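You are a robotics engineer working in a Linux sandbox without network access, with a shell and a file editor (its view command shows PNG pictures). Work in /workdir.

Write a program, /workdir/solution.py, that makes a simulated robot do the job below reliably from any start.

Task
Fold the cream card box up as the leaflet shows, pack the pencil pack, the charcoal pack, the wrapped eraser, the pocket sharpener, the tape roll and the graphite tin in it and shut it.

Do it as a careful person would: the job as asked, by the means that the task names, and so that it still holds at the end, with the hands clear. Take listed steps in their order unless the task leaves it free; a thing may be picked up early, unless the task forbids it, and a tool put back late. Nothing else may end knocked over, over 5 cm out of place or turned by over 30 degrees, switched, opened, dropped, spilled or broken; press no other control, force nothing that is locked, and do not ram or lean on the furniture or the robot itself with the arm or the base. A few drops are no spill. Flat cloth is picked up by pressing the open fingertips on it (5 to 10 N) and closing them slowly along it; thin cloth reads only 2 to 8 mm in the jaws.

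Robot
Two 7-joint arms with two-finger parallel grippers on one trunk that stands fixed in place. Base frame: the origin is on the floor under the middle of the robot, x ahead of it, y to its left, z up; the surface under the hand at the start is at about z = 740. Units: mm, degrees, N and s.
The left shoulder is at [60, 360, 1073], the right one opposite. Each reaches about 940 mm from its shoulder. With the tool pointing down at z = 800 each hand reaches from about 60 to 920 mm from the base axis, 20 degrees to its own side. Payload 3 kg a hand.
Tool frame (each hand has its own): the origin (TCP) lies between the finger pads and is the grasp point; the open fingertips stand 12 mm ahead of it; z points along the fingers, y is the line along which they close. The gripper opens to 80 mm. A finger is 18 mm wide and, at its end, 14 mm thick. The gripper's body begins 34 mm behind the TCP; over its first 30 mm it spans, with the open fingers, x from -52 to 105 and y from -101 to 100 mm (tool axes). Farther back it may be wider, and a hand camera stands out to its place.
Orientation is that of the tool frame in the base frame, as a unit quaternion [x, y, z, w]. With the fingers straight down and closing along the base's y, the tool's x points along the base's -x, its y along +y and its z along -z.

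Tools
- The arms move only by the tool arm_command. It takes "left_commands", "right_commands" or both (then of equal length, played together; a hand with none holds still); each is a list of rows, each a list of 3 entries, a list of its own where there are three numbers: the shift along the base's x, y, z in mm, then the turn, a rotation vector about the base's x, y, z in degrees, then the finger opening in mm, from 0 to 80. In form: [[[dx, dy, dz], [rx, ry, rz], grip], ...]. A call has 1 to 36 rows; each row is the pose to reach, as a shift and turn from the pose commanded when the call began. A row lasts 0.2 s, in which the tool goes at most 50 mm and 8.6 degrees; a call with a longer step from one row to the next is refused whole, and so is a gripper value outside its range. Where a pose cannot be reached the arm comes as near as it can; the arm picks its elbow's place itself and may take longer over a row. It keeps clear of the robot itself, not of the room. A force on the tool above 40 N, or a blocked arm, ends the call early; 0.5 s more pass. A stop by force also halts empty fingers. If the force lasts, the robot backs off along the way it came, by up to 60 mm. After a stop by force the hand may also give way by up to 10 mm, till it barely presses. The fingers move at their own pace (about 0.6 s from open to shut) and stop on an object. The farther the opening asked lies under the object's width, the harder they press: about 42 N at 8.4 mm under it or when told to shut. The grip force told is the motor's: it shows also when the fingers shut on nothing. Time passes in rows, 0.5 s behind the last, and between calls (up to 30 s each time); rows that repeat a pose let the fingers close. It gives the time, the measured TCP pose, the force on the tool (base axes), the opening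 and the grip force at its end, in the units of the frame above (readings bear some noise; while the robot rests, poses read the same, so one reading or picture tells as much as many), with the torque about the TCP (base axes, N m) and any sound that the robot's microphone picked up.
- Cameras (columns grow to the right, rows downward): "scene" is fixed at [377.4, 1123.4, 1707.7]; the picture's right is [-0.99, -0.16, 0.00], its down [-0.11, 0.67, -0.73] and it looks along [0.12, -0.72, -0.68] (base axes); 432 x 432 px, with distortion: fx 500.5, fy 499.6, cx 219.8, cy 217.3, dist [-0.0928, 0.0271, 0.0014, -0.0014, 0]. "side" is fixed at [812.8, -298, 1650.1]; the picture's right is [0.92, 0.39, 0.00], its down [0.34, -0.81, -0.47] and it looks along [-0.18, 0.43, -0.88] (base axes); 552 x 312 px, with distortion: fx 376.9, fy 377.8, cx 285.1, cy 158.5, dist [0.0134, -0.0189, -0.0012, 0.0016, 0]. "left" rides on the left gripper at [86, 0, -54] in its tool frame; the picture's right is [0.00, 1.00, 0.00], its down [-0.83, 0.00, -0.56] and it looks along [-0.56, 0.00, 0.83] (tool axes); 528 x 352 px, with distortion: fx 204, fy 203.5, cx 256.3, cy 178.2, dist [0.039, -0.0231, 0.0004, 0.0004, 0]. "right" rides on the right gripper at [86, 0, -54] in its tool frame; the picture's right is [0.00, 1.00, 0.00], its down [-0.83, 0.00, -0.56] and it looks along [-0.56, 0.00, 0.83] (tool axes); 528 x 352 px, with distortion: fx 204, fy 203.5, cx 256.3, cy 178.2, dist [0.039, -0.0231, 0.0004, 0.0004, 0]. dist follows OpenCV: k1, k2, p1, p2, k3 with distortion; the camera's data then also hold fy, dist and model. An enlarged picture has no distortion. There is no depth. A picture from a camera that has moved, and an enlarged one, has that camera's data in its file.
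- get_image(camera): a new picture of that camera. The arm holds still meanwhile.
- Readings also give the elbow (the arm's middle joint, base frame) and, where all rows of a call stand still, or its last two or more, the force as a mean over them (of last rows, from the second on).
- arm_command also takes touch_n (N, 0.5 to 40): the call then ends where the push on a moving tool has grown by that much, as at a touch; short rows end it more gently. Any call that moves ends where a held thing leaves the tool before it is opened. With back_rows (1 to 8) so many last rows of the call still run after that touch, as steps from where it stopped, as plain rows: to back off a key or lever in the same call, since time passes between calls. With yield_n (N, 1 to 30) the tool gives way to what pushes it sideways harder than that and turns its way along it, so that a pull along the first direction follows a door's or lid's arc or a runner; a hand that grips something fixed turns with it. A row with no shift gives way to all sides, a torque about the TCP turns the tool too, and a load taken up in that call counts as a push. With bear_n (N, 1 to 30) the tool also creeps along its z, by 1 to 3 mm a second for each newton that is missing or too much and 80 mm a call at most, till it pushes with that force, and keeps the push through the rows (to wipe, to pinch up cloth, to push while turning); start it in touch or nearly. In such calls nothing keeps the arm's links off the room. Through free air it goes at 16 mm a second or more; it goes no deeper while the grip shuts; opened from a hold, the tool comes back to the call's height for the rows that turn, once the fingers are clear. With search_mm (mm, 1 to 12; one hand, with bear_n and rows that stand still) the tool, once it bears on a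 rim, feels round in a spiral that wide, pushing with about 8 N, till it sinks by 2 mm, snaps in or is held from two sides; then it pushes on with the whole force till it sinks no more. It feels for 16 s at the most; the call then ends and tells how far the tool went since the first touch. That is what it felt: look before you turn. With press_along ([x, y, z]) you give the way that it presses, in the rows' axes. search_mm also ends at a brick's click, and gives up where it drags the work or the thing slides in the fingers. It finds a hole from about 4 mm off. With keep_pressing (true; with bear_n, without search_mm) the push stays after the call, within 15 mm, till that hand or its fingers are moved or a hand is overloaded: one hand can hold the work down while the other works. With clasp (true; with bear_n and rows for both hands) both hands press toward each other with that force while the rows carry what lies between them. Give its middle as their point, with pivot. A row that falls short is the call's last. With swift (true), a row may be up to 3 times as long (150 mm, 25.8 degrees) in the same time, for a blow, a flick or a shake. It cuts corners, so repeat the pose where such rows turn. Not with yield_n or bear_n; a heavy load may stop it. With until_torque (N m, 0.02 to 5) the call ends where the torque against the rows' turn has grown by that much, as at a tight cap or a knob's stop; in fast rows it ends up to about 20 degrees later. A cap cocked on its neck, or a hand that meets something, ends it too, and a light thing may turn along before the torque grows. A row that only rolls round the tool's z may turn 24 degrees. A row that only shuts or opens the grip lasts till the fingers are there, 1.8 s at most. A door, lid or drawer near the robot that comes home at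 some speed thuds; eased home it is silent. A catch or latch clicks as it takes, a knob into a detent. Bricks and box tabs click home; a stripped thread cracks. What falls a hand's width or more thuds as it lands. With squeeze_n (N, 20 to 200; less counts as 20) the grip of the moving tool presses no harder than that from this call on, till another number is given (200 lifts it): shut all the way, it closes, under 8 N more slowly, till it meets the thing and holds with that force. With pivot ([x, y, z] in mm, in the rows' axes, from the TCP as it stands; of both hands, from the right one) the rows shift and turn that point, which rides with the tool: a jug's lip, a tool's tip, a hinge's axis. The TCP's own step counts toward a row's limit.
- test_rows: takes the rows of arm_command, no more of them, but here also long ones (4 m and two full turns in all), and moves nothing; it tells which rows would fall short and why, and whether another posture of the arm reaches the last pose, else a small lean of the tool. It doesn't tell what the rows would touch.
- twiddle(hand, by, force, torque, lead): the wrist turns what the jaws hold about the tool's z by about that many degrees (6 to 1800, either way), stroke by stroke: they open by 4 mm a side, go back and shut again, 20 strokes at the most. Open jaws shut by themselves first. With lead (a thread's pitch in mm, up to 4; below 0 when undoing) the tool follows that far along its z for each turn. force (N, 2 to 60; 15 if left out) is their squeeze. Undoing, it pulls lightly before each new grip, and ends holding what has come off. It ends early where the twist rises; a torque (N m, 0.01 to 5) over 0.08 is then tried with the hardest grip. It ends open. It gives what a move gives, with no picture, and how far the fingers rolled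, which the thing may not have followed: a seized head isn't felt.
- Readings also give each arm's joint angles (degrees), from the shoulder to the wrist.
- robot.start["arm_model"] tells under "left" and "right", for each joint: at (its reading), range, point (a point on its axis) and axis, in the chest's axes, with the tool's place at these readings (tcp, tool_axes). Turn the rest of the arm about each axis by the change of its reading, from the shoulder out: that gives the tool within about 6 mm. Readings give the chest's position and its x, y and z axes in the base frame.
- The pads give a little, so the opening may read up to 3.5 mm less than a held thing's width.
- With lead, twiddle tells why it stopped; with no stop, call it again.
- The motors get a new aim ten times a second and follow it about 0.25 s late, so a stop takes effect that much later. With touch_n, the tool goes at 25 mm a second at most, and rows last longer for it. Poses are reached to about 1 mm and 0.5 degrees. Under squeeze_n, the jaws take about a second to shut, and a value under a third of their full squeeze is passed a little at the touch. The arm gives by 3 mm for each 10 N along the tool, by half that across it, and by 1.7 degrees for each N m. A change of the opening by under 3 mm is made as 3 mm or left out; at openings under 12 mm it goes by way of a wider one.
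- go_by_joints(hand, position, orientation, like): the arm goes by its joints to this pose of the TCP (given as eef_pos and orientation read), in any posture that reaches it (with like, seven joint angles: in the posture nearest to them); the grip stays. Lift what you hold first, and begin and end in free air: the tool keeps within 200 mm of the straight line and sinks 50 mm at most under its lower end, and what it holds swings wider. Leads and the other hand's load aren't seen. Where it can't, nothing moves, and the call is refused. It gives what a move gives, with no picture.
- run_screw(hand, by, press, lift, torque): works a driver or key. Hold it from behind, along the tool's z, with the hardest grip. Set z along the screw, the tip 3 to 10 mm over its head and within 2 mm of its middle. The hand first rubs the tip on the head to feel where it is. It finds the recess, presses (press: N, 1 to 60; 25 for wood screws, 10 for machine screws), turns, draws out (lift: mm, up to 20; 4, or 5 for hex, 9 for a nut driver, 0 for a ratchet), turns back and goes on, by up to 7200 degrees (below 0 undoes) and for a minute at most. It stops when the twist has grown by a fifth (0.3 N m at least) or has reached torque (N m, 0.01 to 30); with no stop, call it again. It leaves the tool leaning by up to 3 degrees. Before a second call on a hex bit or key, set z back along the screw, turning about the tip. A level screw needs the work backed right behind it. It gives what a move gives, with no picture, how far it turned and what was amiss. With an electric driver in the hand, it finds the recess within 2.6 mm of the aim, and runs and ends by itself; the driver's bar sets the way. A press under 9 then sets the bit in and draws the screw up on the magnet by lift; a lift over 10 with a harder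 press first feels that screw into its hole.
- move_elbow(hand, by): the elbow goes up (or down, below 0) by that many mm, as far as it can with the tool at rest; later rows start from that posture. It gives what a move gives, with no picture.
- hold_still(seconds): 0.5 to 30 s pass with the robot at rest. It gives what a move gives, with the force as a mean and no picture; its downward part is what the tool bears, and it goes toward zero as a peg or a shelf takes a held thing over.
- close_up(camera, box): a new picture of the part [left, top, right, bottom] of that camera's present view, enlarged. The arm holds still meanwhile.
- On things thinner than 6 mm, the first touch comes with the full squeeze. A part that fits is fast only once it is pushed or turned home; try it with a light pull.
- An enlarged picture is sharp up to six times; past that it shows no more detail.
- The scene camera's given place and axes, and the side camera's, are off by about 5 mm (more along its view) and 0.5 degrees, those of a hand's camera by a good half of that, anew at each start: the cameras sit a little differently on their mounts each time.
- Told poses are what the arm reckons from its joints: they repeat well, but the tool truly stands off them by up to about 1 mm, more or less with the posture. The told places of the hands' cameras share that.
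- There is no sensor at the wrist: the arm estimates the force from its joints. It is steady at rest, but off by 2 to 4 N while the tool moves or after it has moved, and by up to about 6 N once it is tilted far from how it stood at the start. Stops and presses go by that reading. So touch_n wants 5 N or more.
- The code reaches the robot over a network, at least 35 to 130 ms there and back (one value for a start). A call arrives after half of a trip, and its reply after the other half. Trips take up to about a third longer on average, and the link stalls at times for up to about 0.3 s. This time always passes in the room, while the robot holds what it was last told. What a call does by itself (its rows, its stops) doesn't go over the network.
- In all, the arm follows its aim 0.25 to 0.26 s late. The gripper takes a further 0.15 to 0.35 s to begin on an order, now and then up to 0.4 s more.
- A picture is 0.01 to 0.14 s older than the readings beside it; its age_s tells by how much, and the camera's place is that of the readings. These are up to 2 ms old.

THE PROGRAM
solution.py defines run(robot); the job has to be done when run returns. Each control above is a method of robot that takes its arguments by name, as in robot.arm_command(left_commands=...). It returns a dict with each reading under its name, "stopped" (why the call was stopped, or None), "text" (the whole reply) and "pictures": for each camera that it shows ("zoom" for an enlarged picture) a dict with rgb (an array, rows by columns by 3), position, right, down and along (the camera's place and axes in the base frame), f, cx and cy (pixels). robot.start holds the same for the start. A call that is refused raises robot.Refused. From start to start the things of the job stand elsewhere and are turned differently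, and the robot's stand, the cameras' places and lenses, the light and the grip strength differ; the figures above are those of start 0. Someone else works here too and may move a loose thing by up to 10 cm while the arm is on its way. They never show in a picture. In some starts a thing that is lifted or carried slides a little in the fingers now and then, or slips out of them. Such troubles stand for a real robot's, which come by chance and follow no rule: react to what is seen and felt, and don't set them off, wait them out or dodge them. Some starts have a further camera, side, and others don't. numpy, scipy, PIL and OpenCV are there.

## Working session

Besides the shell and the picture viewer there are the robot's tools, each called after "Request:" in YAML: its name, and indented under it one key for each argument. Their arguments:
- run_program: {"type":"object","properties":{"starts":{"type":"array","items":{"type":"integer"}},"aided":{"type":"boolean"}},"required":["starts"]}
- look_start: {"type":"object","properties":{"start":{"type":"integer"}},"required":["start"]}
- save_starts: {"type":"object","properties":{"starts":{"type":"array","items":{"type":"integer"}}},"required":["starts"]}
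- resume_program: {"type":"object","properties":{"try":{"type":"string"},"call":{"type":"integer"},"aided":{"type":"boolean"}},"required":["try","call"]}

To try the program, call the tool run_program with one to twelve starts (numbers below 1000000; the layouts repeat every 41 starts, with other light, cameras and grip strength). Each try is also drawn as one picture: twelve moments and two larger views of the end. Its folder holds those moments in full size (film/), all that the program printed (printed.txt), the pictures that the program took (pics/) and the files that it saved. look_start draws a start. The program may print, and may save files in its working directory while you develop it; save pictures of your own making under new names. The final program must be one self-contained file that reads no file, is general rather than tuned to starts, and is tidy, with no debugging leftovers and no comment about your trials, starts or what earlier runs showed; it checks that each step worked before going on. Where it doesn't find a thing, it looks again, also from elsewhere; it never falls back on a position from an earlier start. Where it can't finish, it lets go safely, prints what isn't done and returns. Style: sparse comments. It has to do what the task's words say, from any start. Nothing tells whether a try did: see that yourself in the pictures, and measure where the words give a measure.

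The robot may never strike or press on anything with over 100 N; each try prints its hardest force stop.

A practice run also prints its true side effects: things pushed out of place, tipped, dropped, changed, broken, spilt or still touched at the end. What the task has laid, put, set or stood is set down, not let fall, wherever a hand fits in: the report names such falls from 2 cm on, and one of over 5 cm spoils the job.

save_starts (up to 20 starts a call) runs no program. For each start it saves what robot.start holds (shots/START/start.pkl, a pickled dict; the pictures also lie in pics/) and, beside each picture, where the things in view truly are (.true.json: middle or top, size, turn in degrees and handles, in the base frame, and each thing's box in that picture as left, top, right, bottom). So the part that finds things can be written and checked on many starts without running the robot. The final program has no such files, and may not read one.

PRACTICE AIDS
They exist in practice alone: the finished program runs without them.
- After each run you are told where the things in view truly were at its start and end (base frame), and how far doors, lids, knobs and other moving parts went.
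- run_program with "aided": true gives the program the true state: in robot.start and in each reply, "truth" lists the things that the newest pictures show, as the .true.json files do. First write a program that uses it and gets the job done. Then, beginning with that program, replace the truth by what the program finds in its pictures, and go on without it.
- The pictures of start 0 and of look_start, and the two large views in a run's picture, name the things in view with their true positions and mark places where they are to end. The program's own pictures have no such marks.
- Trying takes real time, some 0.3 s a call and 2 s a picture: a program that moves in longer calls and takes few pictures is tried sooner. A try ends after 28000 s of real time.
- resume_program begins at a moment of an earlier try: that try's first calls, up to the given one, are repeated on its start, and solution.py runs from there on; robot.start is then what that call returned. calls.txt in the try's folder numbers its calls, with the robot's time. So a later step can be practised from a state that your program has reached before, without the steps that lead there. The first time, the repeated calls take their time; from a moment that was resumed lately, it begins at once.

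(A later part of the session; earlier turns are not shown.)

```bash
cd /workdir; cat prog/f_job.py prog/h_run.py
```

```text
# ---------------------------------------------------------------- looking and getting about

PARKS = {'left': ((420, 540, 1040), 130), 'right': ((430, -330, 1050), 230)}


def places(yaws):
    """Places for the box at these turns, the handiest first."""
    spots = corners((440, 480, 520, 560, 600), (120, 160, 200, 240, 280, 320, 360), yaws)
    return sorted(spots, key=lambda p: norm(p - (520, 190, yaws[0])))


LID_LEFT, LID_AWAY = places((-15, 0, -28)), places((-90, -75, -105))


class Cell(Rig):
    """The robot with what it knows of the table."""

    def __init__(self, robot):
        super().__init__(robot)
        self.woods, self.places, self.surround = {}, {}, None
        self.unsure, self.loaded, self.attempt = set(), False, 0

    def from_base(self, point, rotation, opening=80):
        return self.box.local(point), self.box.axes.T @ rotation, opening

    def views(self, poses):
        self.move(poses, speed=45, wait=1)
        return [self.view(hand) for hand in poses]

    def survey(self):
        """Find everything, and trim the hands' cameras on the flat blank."""
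        views, shift = [], vec(*((0, 0), (70, -60), (-70, 60))[self.attempt % 3], 0)
        for lean in (0, -30):
            views += self.views({hand: self.from_base(shift + (560, y, 1070), tool(180, lean))
                                 for hand, y in zip(HANDS, (280, -170))})
        self.woods = {view.hand: wood_tint(view) for view in views[:2]}
        self.box = search_box(Box((550, 120, 0)), views, 264, np.arange(-180, 180, 5.))
        x, y, _ = self.box.world((0, 50, 0))
        for yaw, lean in ((35, -35), (-70, -10)):
            views += self.views({hand: self.from_base((min(x, 600), y + 170 * k, 940), tool(180 + k * yaw, lean))
                                 for hand, k in zip(HANDS, (1, -1))})
        self.box = refine(self.box, views, trims=self.trims)
        log('calibrated', belief(), support(self.box, views), truth())  #D
        if not borne_out(self.box, views):
            raise Trouble('the box was not found')
        views += self.views({'right': self.from_base(shift + (500, -260, 1000), tool(180))})
        self.places = {}
        for good in GOODS[2:] + GOODS[:2]:
            near = np.median(list(self.places.values()) or [(520, -230)], 0)[:2]
            if not self.spot(good, views, near):
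                raise Trouble(f'the {good.name} was not found')
        scene = View(self.robot.start['pictures']['scene'])
        self.surround = Surround(views, scene, self.woods, self.box, [self.places[good] for good in GOODS])
        log('surround', self.surround.tray.place, self.surround.half, self.surround.edge, DEV['T'].get('goods tray', {}).get('centre'))  #D

    def shift_box(self, box):
        """Take a new place for the box; what lies in it goes along."""
        for good, place in self.places.items():
            local = self.box.local(place[:3])
            if (abs(local[:2]) < (101, 76)).all():
                self.places[good] = vec(*box.world(local), place[3] + box.place[2] - self.box.place[2])
        self.box = box

    def glance(self, *names):
        """How far the box is from its supposed place, and the box with these folds as the hands see them."""
        views = [self.view(hand) for hand in HANDS if self.tip(hand)[2] > 50]
        box = fit(self.box, views, names)
        if not borne_out(box, views, .55):
            moved = fit(search_box(self.box, views, 120, np.arange(-40, 41, 5.)), views, names)
            box = moved if merit(moved, views) > merit(box, views) + 10 else box
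        log('  look', belief(box), np.array(support(box, views)), *[np.array(support(box, views, [n])) for n in names], '|', truth(box))  #D
        if not borne_out(box, views):
            raise Trouble('the box was lost from view')
        return norm(self.box.at(box.place).rim() - self.box.rim()).max(), box

    def look(self, *names):
        """Bring the box's place and these folds up to date. Returns how far the box has moved."""
        moved, box = self.glance(*names)
        self.shift_box(box)
        return moved

    def lookout(self, hand, point, yaw):
        """The pictures of both hands, with one at this point and the other parked."""
        self.go({hand: self.station(hand, point, yaw), OTHER[hand]: self.parked(OTHER[hand])})
        return [self.view(hand) for hand in HANDS]

    def look_over(self):
        """Find the box afresh from both sides, with the folds that were being worked on."""
        x, y, _ = self.box.place
        views = (self.lookout('left', (min(x, 600) - 40, max(y + 80, 20), 1050), 125)
                 + self.lookout('right', (min(x, 600) - 40, min(y - 80, 160), 1050), 235))
        names = [name for name in NAMES if name in self.unsure]
        box = max((fit(box, views, names) for box in (self.box, search_box(self.box, views, 180, np.arange(-90, 91, 5.)))),
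                  key=lambda b: merit(b, views))
        log('  over', belief(box), np.array(support(box, views)), '|', truth(box))  #D
        if not borne_out(box, views):
            raise Trouble('the box was not found')
        self.shift_box(box)

    def floor(self, good, point):
        """The height at which a thing would lie at this point."""
        x, y, _ = self.box.local(point)
        if abs(x) < 101 and -76 < y < 305:
            under = [other.size[2] for other, place in self.places.items()
                     if other is not good and good.spot[2] and other.apart(place, point) < 0]
            return TABLE + CARD + max(under, default=0)
        return TABLE + (5 if self.surround is None or self.surround.off_tray(point) < 0 else 0)

    def spot(self, good, views, near):
        """Note where the pictures show a thing; False if they don't."""
        found = [(match - norm(place[:2] - near) / 1500, place) for view in views
                 for match, place in find_good(good, view, self.woods[view.hand], lambda p: self.floor(good, p))
                 if match > .6 and not any(other is not good and other.apart(there, place) < 0 and abs(place[2] - there[2]) < 5
                                           for other, there in self.places.items())]
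        if found:
            self.places[good] = max(found, key=lambda f: f[0])[1]
            log('  spot', good.name, self.places[good], f'{max(f[0] for f in found):.2f}', true_good(good, self.places[good]))  #D
        return bool(found)

    def station(self, hand, point, yaw):
        pose = self.from_base(point, tool(yaw))
        joints = self.arms[hand].posture(*self.box.tcp(pose), 15)
        if joints is None:
            raise Trouble('a pose was out of reach')
        return pose, joints

    def parked(self, hand):
        return self.station(hand, *PARKS[hand])

    def rise(self, hands=HANDS):
        low = {hand: goal for hand in hands for goal in [above(self.box, self.pose(hand))]
               if goal[0][2] > self.pose(hand)[0][2] + 5}
        if low:
            self.move(low, speed=30)

    def go(self, goals):
        """Swing the hands to {hand: (pose, joints)}, in an order in which nothing meets."""
        def room(order):
            joints, least = {hand: self.joints(hand) for hand in HANDS}, 25
            for hand, (_, goal) in order:
                other = self.arms[OTHER[hand]].balls(joints[OTHER[hand]], gripper=True)
                for u in np.linspace(.1, 1, 10):
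                    balls = self.arms[hand].balls(joints[hand] + u * (goal - joints[hand]), gripper=True)
                    apart = np.minimum(self.surround.off_tall(balls[:, :3]), balls[:, 2] - top) - balls[:, 3]
                    least = min(least, gap(balls, other), apart.min())
                joints[hand] = goal
            return least - 2 * len(order)

        goals = {hand: goal for hand, goal in goals.items() if abs(goal[1] - self.joints(hand)).max() > 2}
        self.rise(goals)
        top, parks = self.box.top(), [(hand, self.parked(hand)) for hand in goals]
        order = max((aside + order for order in itertools.permutations(goals.items()) for count in range(3)
                     for aside in itertools.permutations(parks, count)), key=room)
        log('  go', [h for h, _ in order], f'{room(order) + 2 * len(order):.0f}')  #D
        for hand, (pose, joints) in order:
            self.swing(hand, pose, joints)

    def best_plan(self, options, box):
        """The best of several {hand: paths}; a hand without paths is parked."""
        def idle(choices):
            for hand in set(HANDS) - set(choices):
                return self.arms[hand].balls(self.parked(hand)[1])
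        return max((plan(self.arms, box, self.surround, choices, idle(choices)) for choices in options),
                   key=lambda p: p[0])

    def stage(self, *options):
        """Bring the hands over the start of their paths and see that the box is still there."""
        margin, ways = self.best_plan(options, self.box)
        log('  stage', f'{margin:.0f}', *[w.joints.round() for w in ways.values()])  #D
        if margin <= 0:
            raise Trouble('the arms have no room')
        self.go({hand: (ways[hand].start, ways[hand].joints) if hand in ways else self.parked(hand) for hand in HANDS})
        self.move({hand: way.start for hand, way in ways.items()}, wait=1)
        if self.look() > 20:
            raise Trouble('the box has been moved')
        return {hand: way.path for hand, way in ways.items()}

    def lower(self, poses, **options):
        """Go down to these poses, slowly near the table."""
        self.move({hand: shifted(pose, z=max(0, 55 - pose[0][2])) for hand, pose in poses.items()}, speed=25)
        return self.move(poses, **{'speed': 9, 'wait': 2, **options})

    def press(self, hand, pose, force, bias=(0, 0)):
        """Hold the card down with the fingertips, pushing along it by bias."""
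        pose = shifted(pose, z=TABLE + CARD - hand_points(self.box, pose)[:, 2].min())
        self.lower({hand: shifted(pose, z=10)})
        idle, aim = self.force(hand), shifted(pose, z=-force / 3.6)
        for _ in range(4):
            self.move({hand: aim}, speed=4, wait=2)
            error = self.force(hand) - idle + (*bias, -force)
            if abs(error).max() < 3 or self.tip(hand)[2] < -3:
                break
            aim = shifted(aim, *error / (4, 4, 2.5))
        st('press')  #D
        if abs(error[2]) > 8 or self.glance()[0] > 9:
            raise Trouble('the box was not held down in its place')

    def room_for(self, box):
        """How well clear of other things and of the table's edge the box would lie."""
        rim, base = box.rim(), box.world(corners((-101, 101), (-76, 76), [0]))
        return min(self.surround.clearance(rim), base[:, 0].min() - self.surround.edge + 15, rim[:, 0].min() - 200)

    def settle(self, phases, spots):
        """Slide the box to a spot with room for the next phase, and for as many later ones as can be.

        Each further attempt at a step asks for more room.
        """
        def merit(place):
            box, margins = self.box.at(place), []
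            least = self.room_for(box) - 5
            for options in phases:
                if least > 0:
                    least = min(least, self.best_plan(options, box)[0])
                margins.append(np.clip(least / (1 + self.attempt), 0, 5))
            return 10 * margins[0] + sum(margins), margins

        for _ in range(3):
            (best, margins), target = merit(self.box.place), None
            if margins[0] >= 3:
                return
            for place in spots:
                found, margins = merit(place)
                if found > best + 5 * (target is None):
                    best, target = found, place
                if margins[-1] == 5:
                    break
            log('  settle', f'{best:.1f}', target)  #D
            if target is None:
                return
            self.slide(target)

    def shove(self, options):
        """Push the flat blank to where the arms have more room for these options."""
        def goal(shift):
            return self.box.at((*self.box.world(shift)[:2], self.box.place[2]))

        def merit(shove):
            box = goal(shove[0])
            least = min(self.room_for(box), box.world((0, 50, 0))[0] - self.surround.edge - 70, 8)
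            for phase in (([{hand: shove[1]} for hand in HANDS], self.box), (options, box)):
                if least > 0:
                    margin = self.best_plan(*phase)[0]
                    least = min(least, margin if phase[1] is self.box else max(margin, .5))
            return least - norm(shove[0]) / 200 - norm(box.world((0, 50, 0))[:2] - (560, 150)) / 300

        shift, paths = max(shoves(), key=merit)
        log('  shove', shift, goal(shift).place, f'{merit((shift, paths)):.1f}')  #D
        (hand, (start, end)), = self.stage(*[{hand: paths} for hand in HANDS]).items()
        self.lower({hand: start})
        self.move({hand: end}, speed=8, wait=1)
        self.move({hand: shifted(end, *shift * -5 / norm(shift) + (0, 0, 25))}, speed=10)
        self.shift_box(goal(shift))
        self.look_over()

    def routes(self, target):
        """Rows of places from the box's present one to the target, the clearest first."""
        start, spin = self.box.place, wrap(target[2] - self.box.place[2])
        rated, now = [], min(self.room_for(self.box), 25)
        for spin in (spin, spin - 360 * np.sign(spin)) if abs(spin) > 110 else (spin,):
            end = vec(*target[:2], start[2] + spin)
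            for via in [(start + end) / 2, *corners((450, 520, 590), (120, 220, 320, 420), np.linspace(start[2], end[2], 3))]:
                route = [a + (b - a) * u for a, b in ((start, via), (via, end))
                         for count in [int(norm((b - a) * (1, 1, 4)) / 24) + 1] for u in np.arange(1, count + 1) / count]
                rated.append((min(now, *(self.room_for(self.box.at(p)) for p in route[::2])) - len(route) / 8, route))
        rated.sort(key=lambda r: -r[0])
        log('  routes', [(round(r[0]), len(r[1])) for r in rated[:3]], f'now {now:.0f}')  #D
        return [route for _, route in rated[:6]]

    def slide(self, target):
        """Take the box by a standing wall and slide it over the table."""
        if self.box.folds.get('front wall', 0) > 80:
            grips = [front_grip(30)]
        else:
            grips = [side_grip(m) for m in SIDE if self.box.folds.get(SIDE[m] + ' side', 0) > 75]
        best = -np.inf, None
        for route in self.routes(target):
            paths = [path for grip in grips for path in either_way(carried(grip, self.box, route))]
            options = [{hand: paths} for hand in HANDS]
            best = max(best, (self.best_plan(options, self.box)[0], options), key=lambda b: b[0])
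            if best[0] > 5:
                break
        (hand, path), = self.stage(*best[1]).items()
        self.lower({hand: path[0]}, speed=14)
        self.pinch({hand: 0}, 1, 14)
        self.move({hand: [opened(pose, 0) for pose in path]}, speed=22, spin=6, wait=1)
        self.shift_box(self.box.at(target))
        st('slid')  #D
        self.grip({hand: 30})
        self.rise()
        self.look()

    def pinch(self, openings, least, most, **options):
        self.grip(openings, wait=4, **options)
        if not all(least < self.width(hand) < most for hand in openings):
            raise Trouble('the fingers missed the card')

    def let_go(self):
        """Set down what is carried, open the fingers and draw the hands back along them."""
        if self.loaded and self.width('right') > 12:
            pose = self.pose('right')
            self.move({'right': shifted(pose, z=GRIP_DEPTH - 2 - pose[0][2])}, speed=4, wait=1, touch_n=7)
        self.loaded = False
        holding = [hand for hand in HANDS if self.width(hand) > self.pose(hand)[2] + 1]
        if holding:
            self.grip({hand: min(80, max(30, self.width(hand) + 8)) for hand in holding}, squeeze_n=200)
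        for hand in sorted(HANDS, key=lambda h: -self.tip(h)[2]):
            pose = self.pose(hand)
            if above(self.box, pose)[0][2] > pose[0][2] + 5:
                self.move({hand: shifted(pose, *pose[1] @ (0, 0, -70))}, speed=10, may_stop=True)
        self.rise()


def run(robot):
    job = Job(robot)
    to_do = job.steps()
    try:
        while to_do:
            job.persist(to_do[0][1])
            to_do.pop(0)
        print('The box is folded, packed and shut.')
    except Trouble as trouble:
        print(f'Stopped because {trouble}. Not done:', '; '.join(what for what, _ in to_do))
    finally:
        with suppress(Trouble):
            job.let_go()
```

```bash
cd /workdir; cat prog/e_paths.py prog/d_arm.py
```

```text
# ---------------------------------------------------------------- hand paths, in the box frame

SIDE_REST, EAR_REST, WING_REST = (86, 100), (81, 102), (84, 115)
GRIP_DEPTH = 6
EARS = [(-1, 1), (1, 1), (-1, -1), (1, -1)]

# Fingertip tracks that follow a panel's face as it folds: (distance from the middle, height[, opening]).
SIDE_PUSH = [(166, 4), (152.7, 4), (150.9, 8.4), (148.4, 12.8), (145.5, 17), (142.5, 20.8), (139, 24.1),
             (134.9, 26.3), (130.6, 28), (125.9, 29), (116.9, 29), (110.3, 29), (103.8, 29), (97.3, 32.5),
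             (92.6, 30.4), (88.3, 27.6), (85.4, 25.2)]
SIDE_CREASE = [(83.7, 23.6), (81.2, 20.7), (79.3, 18.1), (78, 16), (77.4, 14.8), (77.4, 14.8)]
FRONT_RAISE = [(198, 110), (198, 18), (185, 18), (181, 26), (177.3, 34), (172.8, 43), (167.3, 52), (161, 60.3),
               (153.1, 67.2), (144.2, 72.8), (134.9, 77.4), (125.1, 81), (115, 83.7), (104.7, 85.3), (94.3, 85.8), (83.9, 85.3)]
FRONT_ROLL = [(78.9, 84.2), (73.2, 81.8), (67.7, 78.3), (62.9, 73.9), (58.8, 68.7), (50.7, 64.7), (42.8, 58.5), (35.9, 50),
              (35.3, 42.7), (35.9, 35.6, 46), (37.7, 29.3, 43), (41, 23, 40), (45, 17, 35), (48.5, 12, 31), (51, 9, 28)]
FRONT_AGAIN = [(144, 110), (144, 25), (92, 30), (91, 52), (79, 54), (59, 54), (43, 51)]
LID_PUSH = [(224.1, 99.9), (201.6, 123.5), (177.3, 141.3), (145.2, 155.7), (113.3, 161.9), (96.1, 129.2),
            (82.6, 105.1), (72.6, 91.7), (62.2, 93.8), (50.1, 98.4), (40.3, 97.2), (33.7, 91), (28.3, 83.7), (25, 77.2)]


class Edge:
    """A flat panel's free edge, which the rubber pad of an open finger lifts by friction."""

    def __init__(self, panel, outward, length, yaw):
        self.panel, self.outward, self.length = panel, vec(*outward, 0), length
        self.hinge = PANELS[panel].pivot * (1, 1, 0)
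        self.tilt = turn(np.cross((0, 0, 2.5), self.outward))
        self.rotation = self.tilt @ tool(yaw)

    def pad(self, radius, z, rotation=None):
        point = self.hinge + self.outward * radius + (0, 0, z) - self.tilt @ self.outward * 40
        return point, self.rotation if rotation is None else rotation, 80

    def path(self):
        return [self.pad(self.length + 8, 2), self.pad(self.length / 2, self.length)]


def side_edge(m):
    return Edge(SIDE[m] + ' side', (m, 0), 47, 270)


FRONT_EDGE = Edge('front wall', (0, -1), 98, 0)


def side_paths(m, worker, other_up):
    out = 90 - 90 * m
    push = [(vec(m * x, 0, z), tool(out, 20), 0) for x, z in [(175, 75)] + SIDE_PUSH + SIDE_CREASE]
    holds = [[(vec(-55 * m, y, CARD), tool(180 - out, lean) @ rx(roll), 0 if roll else 60)]
             for lean in ((10, 15) if other_up else (10, 22)) for y, roll in ((0, 0), (0, 22), (0, -22))]
    return {worker: [a + b for a in either_way(side_edge(m).path()) for b in either_way(push)], OTHER[worker]: holds}


def shoves():
    """Ways to push the flat blank by an edge, in line with its middle: (shift, paths)."""
    for edge, yaw in (((-148.5, 50), 0), ((148.5, 50), 180), ((0, -178), 90), ((0, 305.5), 270)):
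        ahead = rz(yaw)[:, 0]
        for distance in (50, 90, 130):
            path = [(vec(*edge, -1.2) + (d - 9) * ahead, tool(yaw), 80) for d in (-12, distance)]
            yield distance * ahead, either_way(path)


def side_grip(m):
    return vec(m * 101.5, 0, 27.8), tool(270), 44


def carried(grip, box, route):
    """The poses of a hand that takes the box through these places."""
    return [(box.local(there.world(grip[0])), box.axes.T @ there.axes @ grip[1], grip[2])
            for there in [box] + [box.at(place) for place in route]]


def ear_pose(m, e, angle, opening):
    return vec(m * (101.5 - 46 * sin(angle)), e * (73.2 + 46 * cos(angle)), 27.8), tool(e * (m * angle - 90)), opening


def ear_paths(m, e):
    worker = 'left' if e > 0 else 'right'
    return {worker: either_way([ear_pose(m, e, a, 40) for a in (-30, 15, 60, 105, 155)]),
            OTHER[worker]: either_way([(vec(-25 * m, -160, CARD) if e > 0 else vec(35 * m, 200, CARD), tool(180), 80)])}


def front_track(points):
    """Poses for a track of the inner finger's pad."""
    return [(vec(30, -y - opening / 2, z), tool(0), opening) for point in points for y, z, opening in [(*point, 50)[:3]]]


def front_paths():
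    return {'right': [FRONT_EDGE.path() + front_track(FRONT_RAISE + FRONT_ROLL)],
            'left': [[(vec(-46, 85, 5.5), rx(3) @ tool(180, 5), 80)]]}


def carry(grasp, end):
    """Low over the table and the tray, higher near the box's walls."""
    path = [between(grasp, end, u) for u in np.linspace(0, 1, 11)]
    return [shifted(pose, z=GRIP_DEPTH - pose[0][2] + (58 if (abs(pose[0][:2]) < (200, 175)).all() else 35))
            for pose in path]


def carry_paths(grasp, good):
    """From over a thing to its spot in the box, the least turn first."""
    end = good.spot + (0, 0, CARD + GRIP_DEPTH), tool(good.grip), 0
    paths = [[shifted(a, z=28)] + carry(a, b) + [b] for a in [grasp] + flipped([grasp]) for b in [end] + flipped([end])]
    return {'right': sorted(paths, key=lambda path: -np.trace(path[0][1].T @ path[-1][1]))}


def front_grip(opening, tilt=0):
    """Astride the rolled front wall; tilt rocks the box about its front edge."""
    edge = vec(0, -77.8, 0)
    return edge + rx(tilt) @ (0, 4.5, 25), rx(tilt) @ tool(0), opening


def scoop(angle):
    """Shut fingers under the flat lid, which with the back wall stands at this angle."""
    rotation = tool(270, -45)
    return vec(0, 76.5 + 229 * cos(angle), 229 * sin(angle)) + rotation @ (-9, 0, 15), rotation, 0


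def lid_paths():
    return {'right': either_way([front_grip(30)]),
            'left': [[shifted(scoop(7), y=25)] + [scoop(a) for a in range(9, 98, 8)]]}


def flap_pose(folds, opening, distance=8):
    return on_panel(folds, 'flap', vec(0, 266.8 + distance, MID), rx(-90) @ tool(0), opening)


def flap_crease(folds):
    """The folds on the way round the flap's crease, with the lid lowered so that the wrist keeps in reach."""
    back, lid, flap = (folds.get(name, 0) for name in ('back wall', 'lid', 'flap'))
    return [{'back wall': back + (24 - back) * down, 'lid': lid * (1 - down), 'flap': flap + (100 - flap) * u}
            for u in np.linspace(0, 1, 17)[1:] for down in [min(1, 2 * u)]]


def flap_paths(folds):
    path = [flap_pose(folds, 60, 70), flap_pose(folds, 60)] + [flap_pose(f, 0) for f in flap_crease(folds)]
    return {'right': either_way([front_grip(30)]), 'left': either_way(path)}


def wing_pose(folds, m, angle, opening, radius=19, lift=0):
    name = SIDE[m] + ' wing'
    z, x = vec(-m * cos(15), -sin(15), 0), vec(m * sin(15), -cos(15), 0)
    return on_panel({**folds, name: angle}, name, vec(m * (96.8 + radius), 234, MID + lift),
                    np.c_[x, np.cross(z, x), z], opening)


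def wing_paths(folds):
    """One wing after the other, while the other hand holds the lid."""
    angles = {-1: (12, 12, 12, 12, 12, 12, 45, 80, 108, 60), 1: (12, 45, 80, 108, 80, 44)}
    return {SIDE[m]: [[wing_pose(folds, m, 20, 70, 90)] + [wing_pose(folds, m, a, 0) for a in angles[m]]] for m in SIDE}


def fork_paths(folds, m):
    angle = min(folds[SIDE[-m] + ' wing'], 95)
    return {SIDE[m]: [[wing_pose(folds, m, 20, 70, 90), wing_pose(folds, m, 0, 46, 40, 4), wing_pose(folds, m, 0, 46, -28, 4)]],
            SIDE[-m]: [[wing_pose(folds, -m, angle, 50, 80), wing_pose(folds, -m, angle, 50)]]}


def fingertip(y, z, lean=50):
    """The upper corner of the open fingertips at (y, z), the hand in front of the box."""
    rotation = tool(90, -lean)
    return vec(0, y, z) - rotation @ (9, 0, 0), rotation, 50


def claw(angle, y=0, z=0):
    """One finger behind the back wall, the other on the lid, which is shut by this angle."""
    lean = np.degrees(np.arccos((1.3 * cos(angle) - 6.9 * sin(angle) - 1.3) / 70)) - angle
    return vec(0, 77.8 + y - 35 * cos(lean), 41.5 + z + 35 * sin(lean)), rx(-lean) @ tool(0), 70


STOPPER = [fingertip(-93, 46, 62), fingertip(-78.3, 46, 62)]


def push_paths(folds):
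    _, y, z = on_panel(folds, 'lid', vec(0, 258, -32), np.eye(3), 0)[0]
    track = [(y + 8, max(z, 50))] + [point for point in LID_PUSH if point[0] < max(y - 2, 100)]
    return {'left': [[(vec(0, y, z), tool(270, -65), 0) for y, z in track]], 'right': [STOPPER]}


def tuck_paths():
    return {'left': either_way([claw(50, 150), claw(50, 70), claw(50), claw(67), claw(67), claw(90)]),
            'right': [STOPPER + STOPPER[1:] + [fingertip(-90, 93), fingertip(-56, 84), fingertip(-57, 66)]]}


# ---------------------------------------------------------------- the arms

BALL = np.vstack([corners(*[(-.62, .62)] * 3), 1.07 * np.eye(3), -1.07 * np.eye(3)])


class Arm:
    """Kinematics of one arm, to choose postures in which a path can be run."""

    def __init__(self, start, hand):
        model, chest = start['arm_model'][hand], np.array(start['chest axes'])
        self.outward = 1 if hand == 'left' else -1
        self.points = np.array(model['point'] + [model['tcp']]) @ chest + start['chest position']
        self.axes = np.array(model['axis']) @ chest
        self.axes /= norm(self.axes)[:, None]
        self.cross = np.array([np.cross(np.eye(3), a) for a in self.axes])
        self.tool = (np.array(model['tool_axes']) @ chest).T
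        self.zero = vec(*model['at'])
        self.low, self.high = np.array(model['range'], float).T
        self.low[[3, 5]], self.high[3] = (30, 0), 170

    def forward(self, q):
        t = np.radians(q - self.zero)[:, None, None]
        steps = np.eye(3) + np.sin(t) * self.cross + (1 - np.cos(t)) * (self.cross @ self.cross)
        r, points, axes = np.eye(3), [self.points[0]], []
        for i in range(7):
            axes.append(r @ self.axes[i])
            r = r @ steps[i]
            points.append(points[-1] + r @ (self.points[i + 1] - self.points[i]))
        return np.array(points), np.array(axes), r @ self.tool

    def follow(self, q, position, rotation, free=1):
        """The joints after going to a pose with the least motion, as rows do; None if out of reach."""
        for _ in range(50):
            points, axes, r = self.forward(q)
            error = np.r_[position - points[7], 300 * cv2.Rodrigues(rotation @ r.T)[0].ravel()]
            if norm(error) < 3:
                return q
            jacobian = np.c_[np.cross(axes, points[7] - points[:7]), 300 * axes].T * free
            q = q + np.degrees(jacobian.T @ np.linalg.solve(jacobian @ jacobian.T + 100 * np.eye(6),
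                                                            error * min(1, 80 / norm(error))))
        return None

    def posture(self, position, rotation, swivel):
        x, y = (position - self.points[0])[:2]
        q = vec(-np.degrees(np.arctan2(self.outward * y, x)) - .7 * swivel, 30, swivel, 110, 0, 45, 0)
        _, axes, r = self.forward(q)
        twist = r.T @ rotation
        q[6] = np.degrees(np.arctan2(twist[1, 0] - twist[0, 1], twist[0, 0] + twist[1, 1])) * np.sign(axes[6] @ r[:, 2])
        q = self.follow(q, position, rotation, vec(1, 1, 0, 1, 1, 1, 1))
        if q is not None:
            middle = (self.low[6] + self.high[6]) / 2
            q[6] = middle + wrap(q[6] - middle)
        return q

    def room(self, q):
        """Degrees left to the joints' limits and to where the elbow would swing round over the shoulder."""
        return min(np.minimum(q - self.low, self.high - q).min(), q[1] + 40 - abs(q[2]) / 2)

    def balls(self, q, gripper=False):
        """Spheres (x, y, z, radius) round the forearm and the wrist."""
        points, axes, r = self.forward(q)
        wrist, flange, z, side = points[5], points[6], r[:, 2], -self.outward * axes[5]
        ahead = axes[4] * np.sign(axes[4] @ (points[4] - points[3]))
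        rods = [(wrist - 10 * side, wrist + 80 * side, 50), (wrist + 85 * side, wrist + 60 * side - 190 * ahead, 38),
                (wrist - 200 * ahead, wrist - 390 * ahead, 62), (flange - 150 * z, flange - 20 * z, 72),
                (wrist, flange - 107 * z, 48)]
        if gripper:
            tcp, x, y = points[7], r[:, 0], r[:, 1]
            rods += [(tcp - d * z - 82 * y, tcp - d * z + 82 * y, 24) for d in (58, 90)]
            rods += [(tcp - 60 * z + 90 * x, tcp - 65 * z - 35 * x, 24), (tcp - 5 * z - 40 * y, tcp - 5 * z + 40 * y, 18)]
        u = np.linspace(0, 1, 6)[:, None]
        return np.vstack([np.c_[a + (b - a) * u, np.full(6, radius)] for a, b, radius in rods])


def gap(a, b):
    return (norm(a[:, None, :3] - b[None, :, :3]) - a[:, None, 3] - b[None, :, 3]).min()


def hand_points(box, pose):
    """Outermost points of the fingers, the gripper's body and its camera, in the base frame."""
    points = np.vstack([finger_points(-1, pose[2]), finger_points(1, pose[2]),
                        corners((-21, 21), (-102, 0, 102), (-52, -122)), corners((-52,), (-17, 17), (-57,)),
                        corners((87,), (-17, 17), (-46,)), corners((107,), (-17, 17), (-69,))])
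    return box.world(points @ pose[1].T + pose[0])


def above(box, pose):
    """The pose raised till the whole hand is well over the box."""
    return shifted(pose, z=max(0, box.top() + 70 - hand_points(box, pose)[:, 2].min()))


class Way:
    """One hand's path with a posture for it; room is the least margin of joints (degrees) and links."""

    def __init__(self, arm, box, path, swivel, wall):
        self.path, self.room, self.balls = path, -99, []
        self.start = done = above(box, path[0])
        self.joints = q = arm.posture(*box.tcp(self.start), swivel)
        room = 99
        for i, pose in enumerate([self.start] + path):
            if i in (0, len(path)) or norm(pose[0] - done[0]) / 20 + norm(pose[1] - done[1]).max() * 4 > 1:
                q = None if q is None else arm.follow(q, *box.tcp(pose))
                if q is None:
                    return
                room, balls, done = min(room, arm.room(q)), arm.balls(q), pose
            self.balls.append(balls)
        balls = np.vstack(self.balls)
        _, side, height = (balls[:, :3] - balls[:, 3:]).min(0)
        self.room = min(room, (height - TABLE) / 2, (side - wall) / 3)
        self.merit = min(self.room, 14) - .03 * abs(swivel - 15)


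def plan(arms, box, surround, choices, fixed=None):
    """Choose one of each hand's paths and a posture for it. Returns (margin, {hand: Way})."""
    ways = {hand: [] for hand in choices}
    for hand, paths in choices.items():
        for index, path in enumerate(paths):
            clear = surround.clearance(np.vstack([hand_points(box, pose) for pose in path]))
            for swivel in (0, 15, 30, 45, 60) if clear > 0 else ():
                way = Way(arms[hand], box, path, swivel, surround.wall)
                if way.room > 0:
                    way.room = min(way.room, clear)
                    way.merit += min(clear, 16) - 4 * index / len(paths)
                    ways[hand].append(way)
    best = -np.inf, -99, {}
    for pair in itertools.product(*ways.values()):
        margin, merit = min(w.room for w in pair), sum(w.merit for w in pair)
        a, b = pair[0].balls, [fixed] if fixed is not None else pair[-1].balls
        if a is not b:
            moments = {(id(p), id(q)): (p, q) for i in range(max(len(a), len(b)))
                       for p, q in [(a[min(i, len(a) - 1)], b[min(i, len(b) - 1)])]}
            apart = min(gap(p, q) for p, q in moments.values())
            margin, merit = min(margin, (apart - 4) / 2), merit + min(apart, 32) / 3
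        merit += 3 * min(margin, 6)
        if merit > best[0]:
            best = merit, margin, dict(zip(ways, pair))
    return best[1:]


class Rig:
    """The robot, commanded by hand poses in the frame of the box."""

    def __init__(self, robot):
        self.robot, self.last, self.clicks = robot, robot.start, 0
        self.arms = {hand: Arm(robot.start, hand) for hand in HANDS}
        self.trims = {hand: np.zeros(6) for hand in HANDS}
        self.box = Box((0, 0, 0))
        self.aim = {hand: (*self.tcp(hand), 80) for hand in HANDS}

    def tcp(self, hand):
        return vec(*self.last[hand + '_eef_pos']), Rotation.from_quat(self.last[hand + '_orientation']).as_matrix()

    def joints(self, hand):
        return vec(*self.last[hand + '_joint angles'])

    def width(self, hand):
        return self.last[hand + '_grip_width']

    def force(self, hand):
        return vec(*(self.last.get(hand + '_mean force') or self.last[hand + '_wrist_force'])) @ self.box.axes

    def tip(self, hand):
        """Where the fingertips are."""
        position, r = self.tcp(hand)
        return self.box.local(position + r @ TIP)

    def pose(self, hand):
        """The pose that the hand has been told."""
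        position, r, opening = self.aim[hand]
        return self.box.local(position + r @ TIP), self.box.axes.T @ r, opening

    def resync(self, hands=HANDS):
        for hand in hands:
            self.aim[hand] = (*self.tcp(hand), self.aim[hand][2])

    def rows(self, paths, speed, spin):
        now, rows = {hand: self.pose(hand) for hand in paths}, {hand: [] for hand in paths}
        for i in range(max(map(len, paths.values()))):
            goal = {hand: path[min(i, len(path) - 1)] for hand, path in paths.items()}
            need = max(max(norm(goal[hand][0] - p) / speed, norm(rotvec(goal[hand][1] @ r.T)) / spin)
                       for hand, (p, r, _) in now.items())
            count = max(1, int(np.ceil(need - 1e-6)))
            for hand in paths:
                rows[hand] += [between(now[hand], goal[hand], (k + 1) / count) for k in range(count)]
            now = goal
        return rows

    def move(self, paths, speed=35, spin=8, wait=0, may_stop=False, **options):
        """Run {hand: pose or list of poses} at speed mm and spin degrees a row; False if stopped."""
        rows = self.rows({h: p if isinstance(p, list) else [p] for h, p in paths.items()}, speed, spin)
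        rows = {hand: path + path[-1:] * wait for hand, path in rows.items()}
        for i in range(0, len(next(iter(rows.values()))), 36):
            commands = {}
            for hand, path in rows.items():
                p0, r0, _ = self.aim[hand]
                aims = [(*self.box.tcp(pose), pose[2]) for pose in path[i:i + 36]]
                commands[hand + '_commands'] = [[(p - p0).tolist(), rotvec(r @ r0.T).tolist(), float(g)] for p, r, g in aims]
                self.aim[hand] = aims[-1]
            self.command(self.robot.arm_command, **commands, **options)
            stop = self.last['stopped']
            if stop:
                held = {hand: self.pose(hand) for hand in HANDS}
                self.resync()
                if may_stop or 'touch_n' in options:
                    return False
                if 'left the tool' not in stop:
                    raise Trouble(f'a move was stopped ({stop})')
                # Card that springs about in the fingers ends a call, too.
                done = i + int(re.search(r'row (\d+)|$', stop)[1] or 1)
                rest = {hand: path[done:] or path[-1:] for hand, path in rows.items()}
                return self.move({**held, **rest}, speed, spin, may_stop=done >= len(rows[hand]), **options)
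            if 'out of reach' in self.last['text']:
                self.resync(rows)
                raise Trouble('a pose was out of reach')
        return True

    def command(self, tool_call, **arguments):
        try:
            self.last = tool_call(**arguments)
        except self.robot.Refused as refusal:
            self.resync()
            raise Trouble(f'a move was refused ({refusal})')
        self.clicks += self.last['text'].count('click')

    def grip(self, openings, wait=3, **options):
        self.move({hand: opened(self.pose(hand), g) for hand, g in openings.items()}, wait=wait, **options)

    def swing(self, hand, pose, like):
        """Go through free air by the joints."""
        position, r = self.box.tcp(pose)
        self.command(self.robot.go_by_joints, hand=hand, position=position.tolist(), like=like.tolist(),
                     orientation=Rotation.from_matrix(r).as_quat().tolist())
        self.resync(HANDS if self.last['stopped'] else [hand])
        if self.last['stopped']:
            raise Trouble(f"a move was stopped ({self.last['stopped']})")

    def view(self, hand):
        view = View(self.robot.get_image(camera=hand)['pictures'][hand], hand, self.trims[hand])
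        for gripper, side in itertools.product(HANDS, SIDE):
            position, r = self.tcp(gripper)
            view.hide((finger_points(side, self.width(gripper)) + TIP) @ r.T + position)
        for ball in self.arms[OTHER[hand]].balls(self.joints(OTHER[hand]), gripper=True):
            view.hide(ball[:3] + ball[3] * BALL)
        return view
```

```bash
cd /workdir; cat prog/c_find.py prog/b_see.py; grep -n "GOODS\|class Good" -A0 prog/a_geo.py
```

```text
# ---------------------------------------------------------------- the goods and the table

class Good:
    """A thing to pack. colour rates red/green, green/blue and brightness (logs, against the wood's): over 1 fits."""

    def __init__(self, name, size, spot, grip, colour):
        self.name, self.size, self.spot, self.grip, self.colour = name, vec(*size), vec(*spot), grip, colour
        self.round, self.width = size[0] == size[1], size[0] if grip else size[1]
        if self.round:
            outline = [(cos(a), sin(a)) for a in range(0, 360, 20)]
        else:
            outline = [(1, 1), (-1, 1), (-1, -1), (1, -1)]
        self.shape = np.array([(x / 2, y / 2, z) for x, y in outline for z in (0, 1)]) * self.size

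    def points(self, place):
        """Its corners at a place (x, y, z of its underside, turn)."""
        return self.shape @ rz(place[3]).T + place[:3]

    def apart(self, place, points):
        """How far points lie outside its outline, seen from above."""
        local = ((points[..., :3] - place[:3]) @ rz(place[3]))[..., :2]
        return norm(local) - self.size[0] / 2 if self.round else (abs(local) - self.size[:2] / 2).max(-1)


GOODS = [
    Good('pencil pack', (135, 28, 17), (0, 41, 0), 0,
         lambda r, g, v: -g / .45 * (r < -.05) * (v < -.2)),
    Good('charcoal pack', (100, 26, 17), (0, 41, 17), 0,
         lambda r, g, v: -v / .38 * (abs(g + .32) < .19) * (abs(r + .15) < .2)),
    Good('wrapped eraser', (46, 24, 16), (-38, -39.5, 0), 90,
         lambda r, g, v: (g + r / 2) / .3 * (abs(r - .37) < .27) * (v > -.8)),
    Good('pocket sharpener', (40, 28, 20), (38, -37.5, 0), 90,
         lambda r, g, v: (r - g / 2) / .4),
    Good('tape roll', (44, 44, 18), (-38, 0, 0), 90,
         lambda r, g, v: (g - 2 * r) / .2 * (r > -.3) * (g > .05)),
    Good('graphite tin', (40, 40, 19), (38, 2, 0), 90,
         lambda r, g, v: -r / .32 * (g > -.2)),
]


def wood_tint(view):
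    low, high = np.percentile(view.warmth[view.free > 0], (60, 85))
    return np.median(view.tint[(view.warmth > low) & (view.warmth < high)], 0)


def outline_match(view, good, place, hull):
    model = cv2.convexHull(view.project(good.points(place)).astype(np.float32))
    shared = cv2.intersectConvexConvex(model, hull)[0]
    return shared / (cv2.contourArea(model) + cv2.contourArea(hull) - shared)


def against_wood(view, wood):
    value = np.log(view.rgb.sum(-1))
    return np.dstack([view.tint - wood, value - np.median(value)])


def covered(good, view, wood, place):
    """The share of the thing's top at this place that shows its colour."""
    top = (good.points(place)[1::2] - place[:3]) * vec(*[(k, k, 1) for k in (.65, .8, .9)])[:, None]
    uv = view.project(np.linspace(top, np.roll(top, 1, 1), 8).reshape(-1, 3) + place[:3])
    return np.mean((good.colour(*sample(against_wood(view, wood), uv).T) > 1) & view.sees(uv))


def blobs(good, view, wood):
    """Convex outlines of the patches that have the thing's colour."""
    colours = against_wood(view, wood)
    strength = good.colour(*np.moveaxis(colours, -1, 0)) * view.free
    for level in (1, 1.35, 1.8, 2.5, 3.5):
        mask = cv2.morphologyEx((strength > level).astype(np.uint8), cv2.MORPH_CLOSE, np.ones((3, 3), np.uint8))
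        for blob in cv2.findContours(mask, cv2.RETR_EXTERNAL, cv2.CHAIN_APPROX_SIMPLE)[0]:
            if cv2.contourArea(blob) > 50:
                inside = cv2.fillConvexPoly(mask * 0, cv2.convexHull(blob), 1) > 0
                if good.colour(*np.median(colours[inside], 0)) > 1:
                    yield cv2.convexHull(np.float32(blob + corners((-.5, .5), (-.5, .5), [0])[:, :2]).reshape(-1, 2))


def find_good(good, view, wood, floor):
    """The places at which this picture shows the thing, as (match, place), best first."""
    found = []
    for hull in blobs(good, view, wood):
        middle = view.on_level(vec(*cv2.minAreaRect(hull)[0]), TABLE + 12)
        pixel = (middle - view.origin) @ view.axes[2] / view.focal[0]
        if not (0 < pixel < 3.5 and .3 < cv2.contourArea(hull) * pixel ** 2 / good.size[:2].prod() < 5):
            continue
        z = floor(middle)

        def miss(x):
            return -outline_match(view, good, vec(x[0], x[1], z, x[2]), hull)

        x = min((vec(*middle[:2], a) for a in range(0, 180, 15)), key=miss)
        best = minimize(miss, x, method='Nelder-Mead',
                        options={'initial_simplex': x + 4 * np.eye(4, 3), 'xatol': .2, 'fatol': .002})
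        place = vec(*best.x[:2], z, best.x[2])
        whole = view.sees(view.project(good.points(place))).all()
        found.append((-best.fun - .25 * (not whole), place))
    return sorted(found, key=lambda f: -f[0])


class Surround:
    """Where the tray, the table's near edge and tall things such as the leaflet and the wall are."""
    CELL, BORDER = 5., vec(46, 29)
    XS, YS = np.arange(150, 1200, CELL), np.arange(-800, 900, CELL)

    def __init__(self, views, scene, woods, box, places):
        self.tray = Box((0, 0, places[0][3]))
        goods = self.tray.local(np.vstack([good.points(place) for good, place in zip(GOODS, places)]))
        low, high = goods.min(0), goods.max(0)
        self.tray = self.tray.at((*self.tray.world((low + high) / 2)[:2], places[0][3]))
        self.half = (high - low)[:2] / 2 + self.BORDER

        grid = corners(self.XS, self.YS, [TABLE]).reshape(len(self.XS), -1, 3)
        own = np.zeros(grid.shape[:2], np.uint8)
        cv2.fillConvexPoly(own, cv2.convexHull(self.cells(box.rim()).astype(np.int32)), 1)
        bare = (cv2.dilate(own, np.ones((5, 5), np.uint8)) == 0) & (self.off_tray(grid) > 10)

        uv = scene.project(grid)
        yellow, seen = sample(scene.tint[..., 1], uv), scene.sees(uv) & bare & (abs(self.YS - 100) < 500)
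        wood = np.median(yellow[seen & (norm(grid - box.origin - (50, 0, 0)) < 230)])
        table = np.clip(1 + (yellow - wood) / .2, 0, 1)
        rise = ((table[3:] - table[:-3]) * (seen[3:] & seen[:-3])).sum(1) / (seen[3:].sum(1) + 30)
        self.edge = self.XS[np.argmax(rise * (self.XS[:-3] > 185) * (self.XS[:-3] < box.place[0] - 70))] + 12
        self.wall = min(-530, self.tray.world(corners(*np.outer(self.half, (-1, 1)), [0]))[:, 1].min() - 100)

        warmth = np.full(own.shape, -np.inf)
        for view in views:
            uv = view.project(grid)
            warmth = np.maximum(warmth, np.where(view.sees(uv) & bare,
                                                 sample(view.warmth, uv) - woods[view.hand].sum(), -np.inf))
        tall = np.isfinite(warmth) & (warmth < -.36) & (grid[..., 0] > self.edge + 40)
        tall = cv2.morphologyEx(tall.astype(np.uint8), cv2.MORPH_OPEN, np.ones((5, 5), np.uint8))
        self.room = np.minimum(cv2.distanceTransform(1 - tall, cv2.DIST_L2, 5), 100) * self.CELL

    def cells(self, points):
        return (points[..., 1::-1] - (self.YS[0], self.XS[0])) / self.CELL

    def off_tray(self, points, inset=0):
        beyond = abs(self.tray.local(points)[..., :2]) - self.half + inset
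        return norm(np.maximum(beyond, 0)) + np.minimum(beyond.max(-1), 0)

    def off_tall(self, points):
        """The leaflet leans away from the robot, so high points have more room."""
        below = points - np.outer(points[:, 2] - TABLE, (.3, 0, 0))
        return sample(self.room, np.clip(self.cells(below), 0, (len(self.YS) - 1, len(self.XS) - 1))) - self.CELL

    def clearance(self, points):
        height = points[:, 2] - TABLE
        return min(self.off_tall(points).min(), np.maximum(self.off_tray(points), height - 12).min(),
                   np.maximum(self.off_tray(points, self.BORDER), height - 26).min())


# ---------------------------------------------------------------- seeing

def finger_points(side, opening):
    inner = side * opening / 2
    return np.vstack([corners((-9, 9), (inner, inner + side * 14.3), (0, -19)),
                      corners((-10.5, 10.5), (inner + side, inner + side * 25.5), (-35, -46))])


class View:
    """One picture; trim corrects the camera's told place and axes."""

    def __init__(self, picture, hand=None, trim=np.zeros(6)):
        self.hand = hand
        self.rgb = cv2.GaussianBlur(np.asarray(picture['rgb'], np.float32), (0, 0), .7) + 5
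        self.warmth = np.log(self.rgb[..., 0] / self.rgb[..., 2])
        self.tint = np.log(self.rgb[..., :2] / self.rgb[..., 1:])
        self.told = vec(*picture['position']), np.array([picture[k] for k in ('right', 'down', 'along')])
        self.focal = vec(picture['f'], picture.get('fy', picture['f']))
        self.centre = vec(picture['cx'], picture['cy'])
        self.dist = list(picture.get('dist', [0] * 5))
        self.set_trim(trim)
        self.free = np.zeros(self.warmth.shape, np.uint8)
        self.free[5:-26, 5:-5] = 1

    def hide(self, points):
        """Leave out what lies behind the hull of these points."""
        points = points[(points - self.origin) @ self.axes[2] > 5]
        if len(points):
            hull = cv2.convexHull(np.round(self.project(points)).astype(np.int32))
            cv2.fillConvexPoly(self.free, hull, 0)
            cv2.polylines(self.free, [hull], True, 0, 9)

    def set_trim(self, trim):
        self.origin = self.told[0] + trim[:3] @ self.told[1]
        self.axes = turn(trim[3:]) @ self.told[1]

    def project(self, points):
        q = (points - self.origin) @ self.axes.T
        depth = np.maximum(q[..., 2], 1)
        x, y = q[..., 0] / depth, q[..., 1] / depth
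        k1, k2, p1, p2, k3 = self.dist
        r = np.minimum(x * x + y * y, 2.6)
        lens = np.stack([x * k + 2 * p1 * x * y + p2 * (r + 2 * x * x),
                         y * k + 2 * p2 * x * y + p1 * (r + 2 * y * y)], -1)
        return np.clip(lens * self.focal + self.centre, -3000, 3000)

    def on_level(self, uv, z):
        ray = np.append((uv - self.centre) / self.focal, 1) @ self.axes
        return self.origin + ray * (z - self.origin[2]) / ray[2]

    def sees(self, uv):
        return sample(self.free, uv, cv2.INTER_NEAREST) > 0


def sample(image, uv, method=cv2.INTER_LINEAR):
    grid = uv.astype(np.float32).reshape(-1, uv.shape[-2] if uv.ndim > 2 else 1, 2)
    return cv2.remap(image, grid, None, method).reshape(uv.shape[:-1] + image.shape[2:])


class Edges:
    """Rim points where a pale face of the box borders on the warmer table or on a cut edge."""

    def __init__(self, box, view, anywhere=False):
        r, t = box.frames()
        eye = np.einsum('kji,kj->ki', r, view.origin - t)
        self.panel = RIM_PANEL
        self.flat = np.c_[RIM[:, :2], np.where(eye[RIM_PANEL, 2] > MID, CARD, 0)]
        points = self.points(box)
        outward = np.einsum('nij,nj->ni', r[RIM_PANEL, :, :2], RIM[:, 2:])
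        uv = view.project(points)
        run = view.project(points + np.cross(r[RIM_PANEL, :, 2], outward)) - uv
        normal = run[:, ::-1] * (1, -1) / (norm(run)[:, None] + 1e-9)
        normal *= np.sign(((view.project(points + outward) - uv) * normal).sum(1))[:, None]
        ray = points - view.origin
        pixel = norm(ray) / view.focal[0]
        step = normal @ view.axes[:2] * pixel[:, None]

        def gap_to_card(rays):
            gaps = np.full(len(rays), np.inf)
            for k, panel in enumerate(PANELS.values()):
                d = rays @ r[k]
                s = (MID - eye[k, 2]) / np.where(d[:, 2] == 0, 1e-9, d[:, 2])
                hit = panel.holds(eye[k, :2] + s[:, None] * d[:, :2]) & (s > 0) & (RIM_PANEL != k)
                gaps[hit] = np.minimum(gaps, (s - 1) * norm(rays))[hit]
            return gaps

        behind = gap_to_card(ray + 3 * step)
        cut_shows = -(outward * ray).sum(1) / norm(ray) * CARD > .7 * pixel
        keep = (gap_to_card(ray - step) > -3) & (norm(run) * pixel > .35)
        keep &= np.isinf(behind) | (cut_shows & (behind > 12) & (gap_to_card(ray + .5 * step) > 12))
        if not anywhere:
            keep &= view.sees(uv)
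        self.view, self.panel, self.flat = view, RIM_PANEL[keep], self.flat[keep]
        self.uv, self.normal, self.outward = uv[keep], normal[keep], outward[keep]

    def points(self, box):
        r, t = box.frames()
        return np.einsum('nij,nj->ni', r[self.panel], self.flat) + t[self.panel]

    def search(self, reach):
        """Offset in pixels and strength of the best rise in warmth near each point."""
        if not len(self.uv):
            return np.zeros(0), np.zeros(0)
        s = np.arange(-reach - 1.5, reach + 1.6, .5)
        line = self.uv[:, None] + s[:, None] * self.normal[:, None]
        aside = self.normal[:, None, ::-1] * (1.5, -1.5)
        profile = sum(sample(self.view.warmth, line + k * aside) for k in (-1, 0, 1)) / 3
        seen = self.view.sees(line)
        rise, s = (profile[:, 4:] - profile[:, :-4]) * (seen[:, 4:] & seen[:, :-4]), s[2:-2]
        best = 1 + np.argmax((np.tanh(rise / .25) * (1 - .4 * (s / reach) ** 2))[:, 1:-1], 1)
        a, b, c = (rise[np.arange(len(best)), best + k] for k in (-1, 0, 1))
        peak = (b >= a) & (b >= c)
        return s[best] + .25 * (c - a) / np.maximum(2 * b - a - c, 1e-6) * peak, b * peak


def support(box, views, names=NAMES, reach=2):
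    """How many edge points of these panels the pictures bear out, and how many are in view."""
    found = total = 0
    for view in views:
        edges = Edges(box, view)
        offset, strength = edges.search(reach)
        mine = np.isin(edges.panel, [NAMES.index(n) for n in names])
        found += (np.clip(strength / .04 - .5, 0, 1) * np.clip(2 - 2 * abs(offset) / reach, 0, 1))[mine].sum()
        total += mine.sum()
    return found, total


def refine(box, views, loose=None, trims=None, reaches=(7, 4, 2.5, 2, 2)):
    """Fit the box's place, the loose folds {name: spread} and the camera trims to the edges."""
    loose, trims = loose or {}, trims or {}
    start = np.r_[box.place, [box.folds.get(n, 0) for n in loose], np.zeros(6 * len(trims))]
    spread = np.r_[20, 20, 5, list(loose.values()), [2, 2, 3, .25, .25, .25] * len(trims)]
    first = 3 + len(loose)

    def state(x):
        for i, hand in enumerate(trims):
            trims[hand] = x[first + 6 * i:first + 6 * i + 6]
        for view in views:
            if view.hand in trims:
                view.set_trim(trims[view.hand])
        return box.at(x[:3]).folded(dict(zip(loose, x[3:first])))

    def across(sets, x):
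        now = state(x)
        return np.concatenate([((e.view.project(e.points(now)) - e.uv) * e.normal).sum(1) for e in sets])

    x = np.r_[start[:first], *trims.values()]
    for reach in reaches:
        now = state(x)
        sets = [Edges(now, view) for view in views]
        offset, strength = np.hstack([e.search(reach) for e in sets])
        slope = np.stack([across(sets, x + .05 * d) / .05 for d in np.eye(len(x))], 1)
        change = np.zeros(len(x))
        for scale in (reach, reach / 2, reach / 4):
            weight = np.clip(strength / .08 - .3, 0, 1) / (1 + ((offset - slope @ change) / scale) ** 2) ** 2
            change = np.linalg.solve(slope.T * weight @ slope + np.diag(spread ** -2.),
                                     slope.T * weight @ offset + (start - x) / spread ** 2)
        x = x + change
    return state(x)


def merit(box, views, names=NAMES, reach=2):
    found, total = support(box, views, names, reach)
    return found - .25 * total


def borne_out(box, views, share=.33):
    found, total = support(box, views)
    return found > max(25, share * total)


def fit(box, views, names=()):
    """Refine the box; the named folds may be far from what is supposed."""
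    def settled(guess):
        loose = {name: 8 if name in names else 1.5 for name in NAMES if name in names or guess.folds.get(name)}
        return refine(guess, views, loose)

    best = settled(box)
    for name in names:
        if name == 'back wall':
            own, tries = [name, 'lid'], [{name: a, 'lid': b - a} for a in range(0, 91, 15) for b in range(a - 3, a + 100, 5)]
        elif name == 'lid' and 'back wall' in names:
            continue
        else:
            own, tries = [name], [{name: a} for a in range(-60 if 'ear' in name else 0, 121, 6)]
        tries.sort(key=lambda folds: -merit(best.folded(folds), views, reach=4))
        far = [folds for folds in tries[:3] if max(abs(a - best.folds[n]) for n, a in folds.items()) > 7]
        rivals = [settled(Box(place, {**best.folds, **folds})) for folds in [{}] + far for place in (best.place, box.place)]
        best = max([best] + rivals,
                   key=lambda b: merit(b, views) + merit(b, views, own) + 8 * (abs(b.folds[name] - best.folds[name]) < 7))
    return best


def search_box(box, views, reach, turns, loose=None):
    """Look for the box within reach of its supposed place and at these further turns."""
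    steps = np.arange(-reach, reach + 1, 12.)
    shifts = corners(steps, steps, [0])
    score = np.zeros((len(turns), len(shifts)))
    for view in views:
        edges = Edges(box, view, anywhere=True)
        every = len(edges.uv) // 70 + 1
        points, outward = edges.points(box)[::every] - box.origin, edges.outward[::every]
        warmth = cv2.GaussianBlur(view.warmth, (0, 0), 1.5)
        warmth[view.free == 0] = -9
        warmth[warmth == 0] = 1e-6
        for i, a in enumerate(turns):
            pale, warm = (sample(warmth, view.project((points + k * outward) @ rz(a).T + box.origin + shifts[:, None]),
                                 cv2.INTER_NEAREST) for k in (-9, 9))
            seen = (np.minimum(pale, warm) > -5) & (pale * warm != 0)
            score[i] += (np.clip(warm - pale, -.2, .2) * seen).sum(1)
    found = []
    for _ in range(4):
        i, j = np.unravel_index(score.argmax(), score.shape)
        found.append(refine(box.at(box.place + vec(*shifts[j, :2], turns[i])), views, loose, reaches=(10, 7, 4, 2.5, 2, 2)))
        score[np.ix_(abs(wrap(turns - turns[i])) < 10, norm(shifts - shifts[j]) < 30)] = -np.inf
    return max(found, key=lambda b: merit(b, views))
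```

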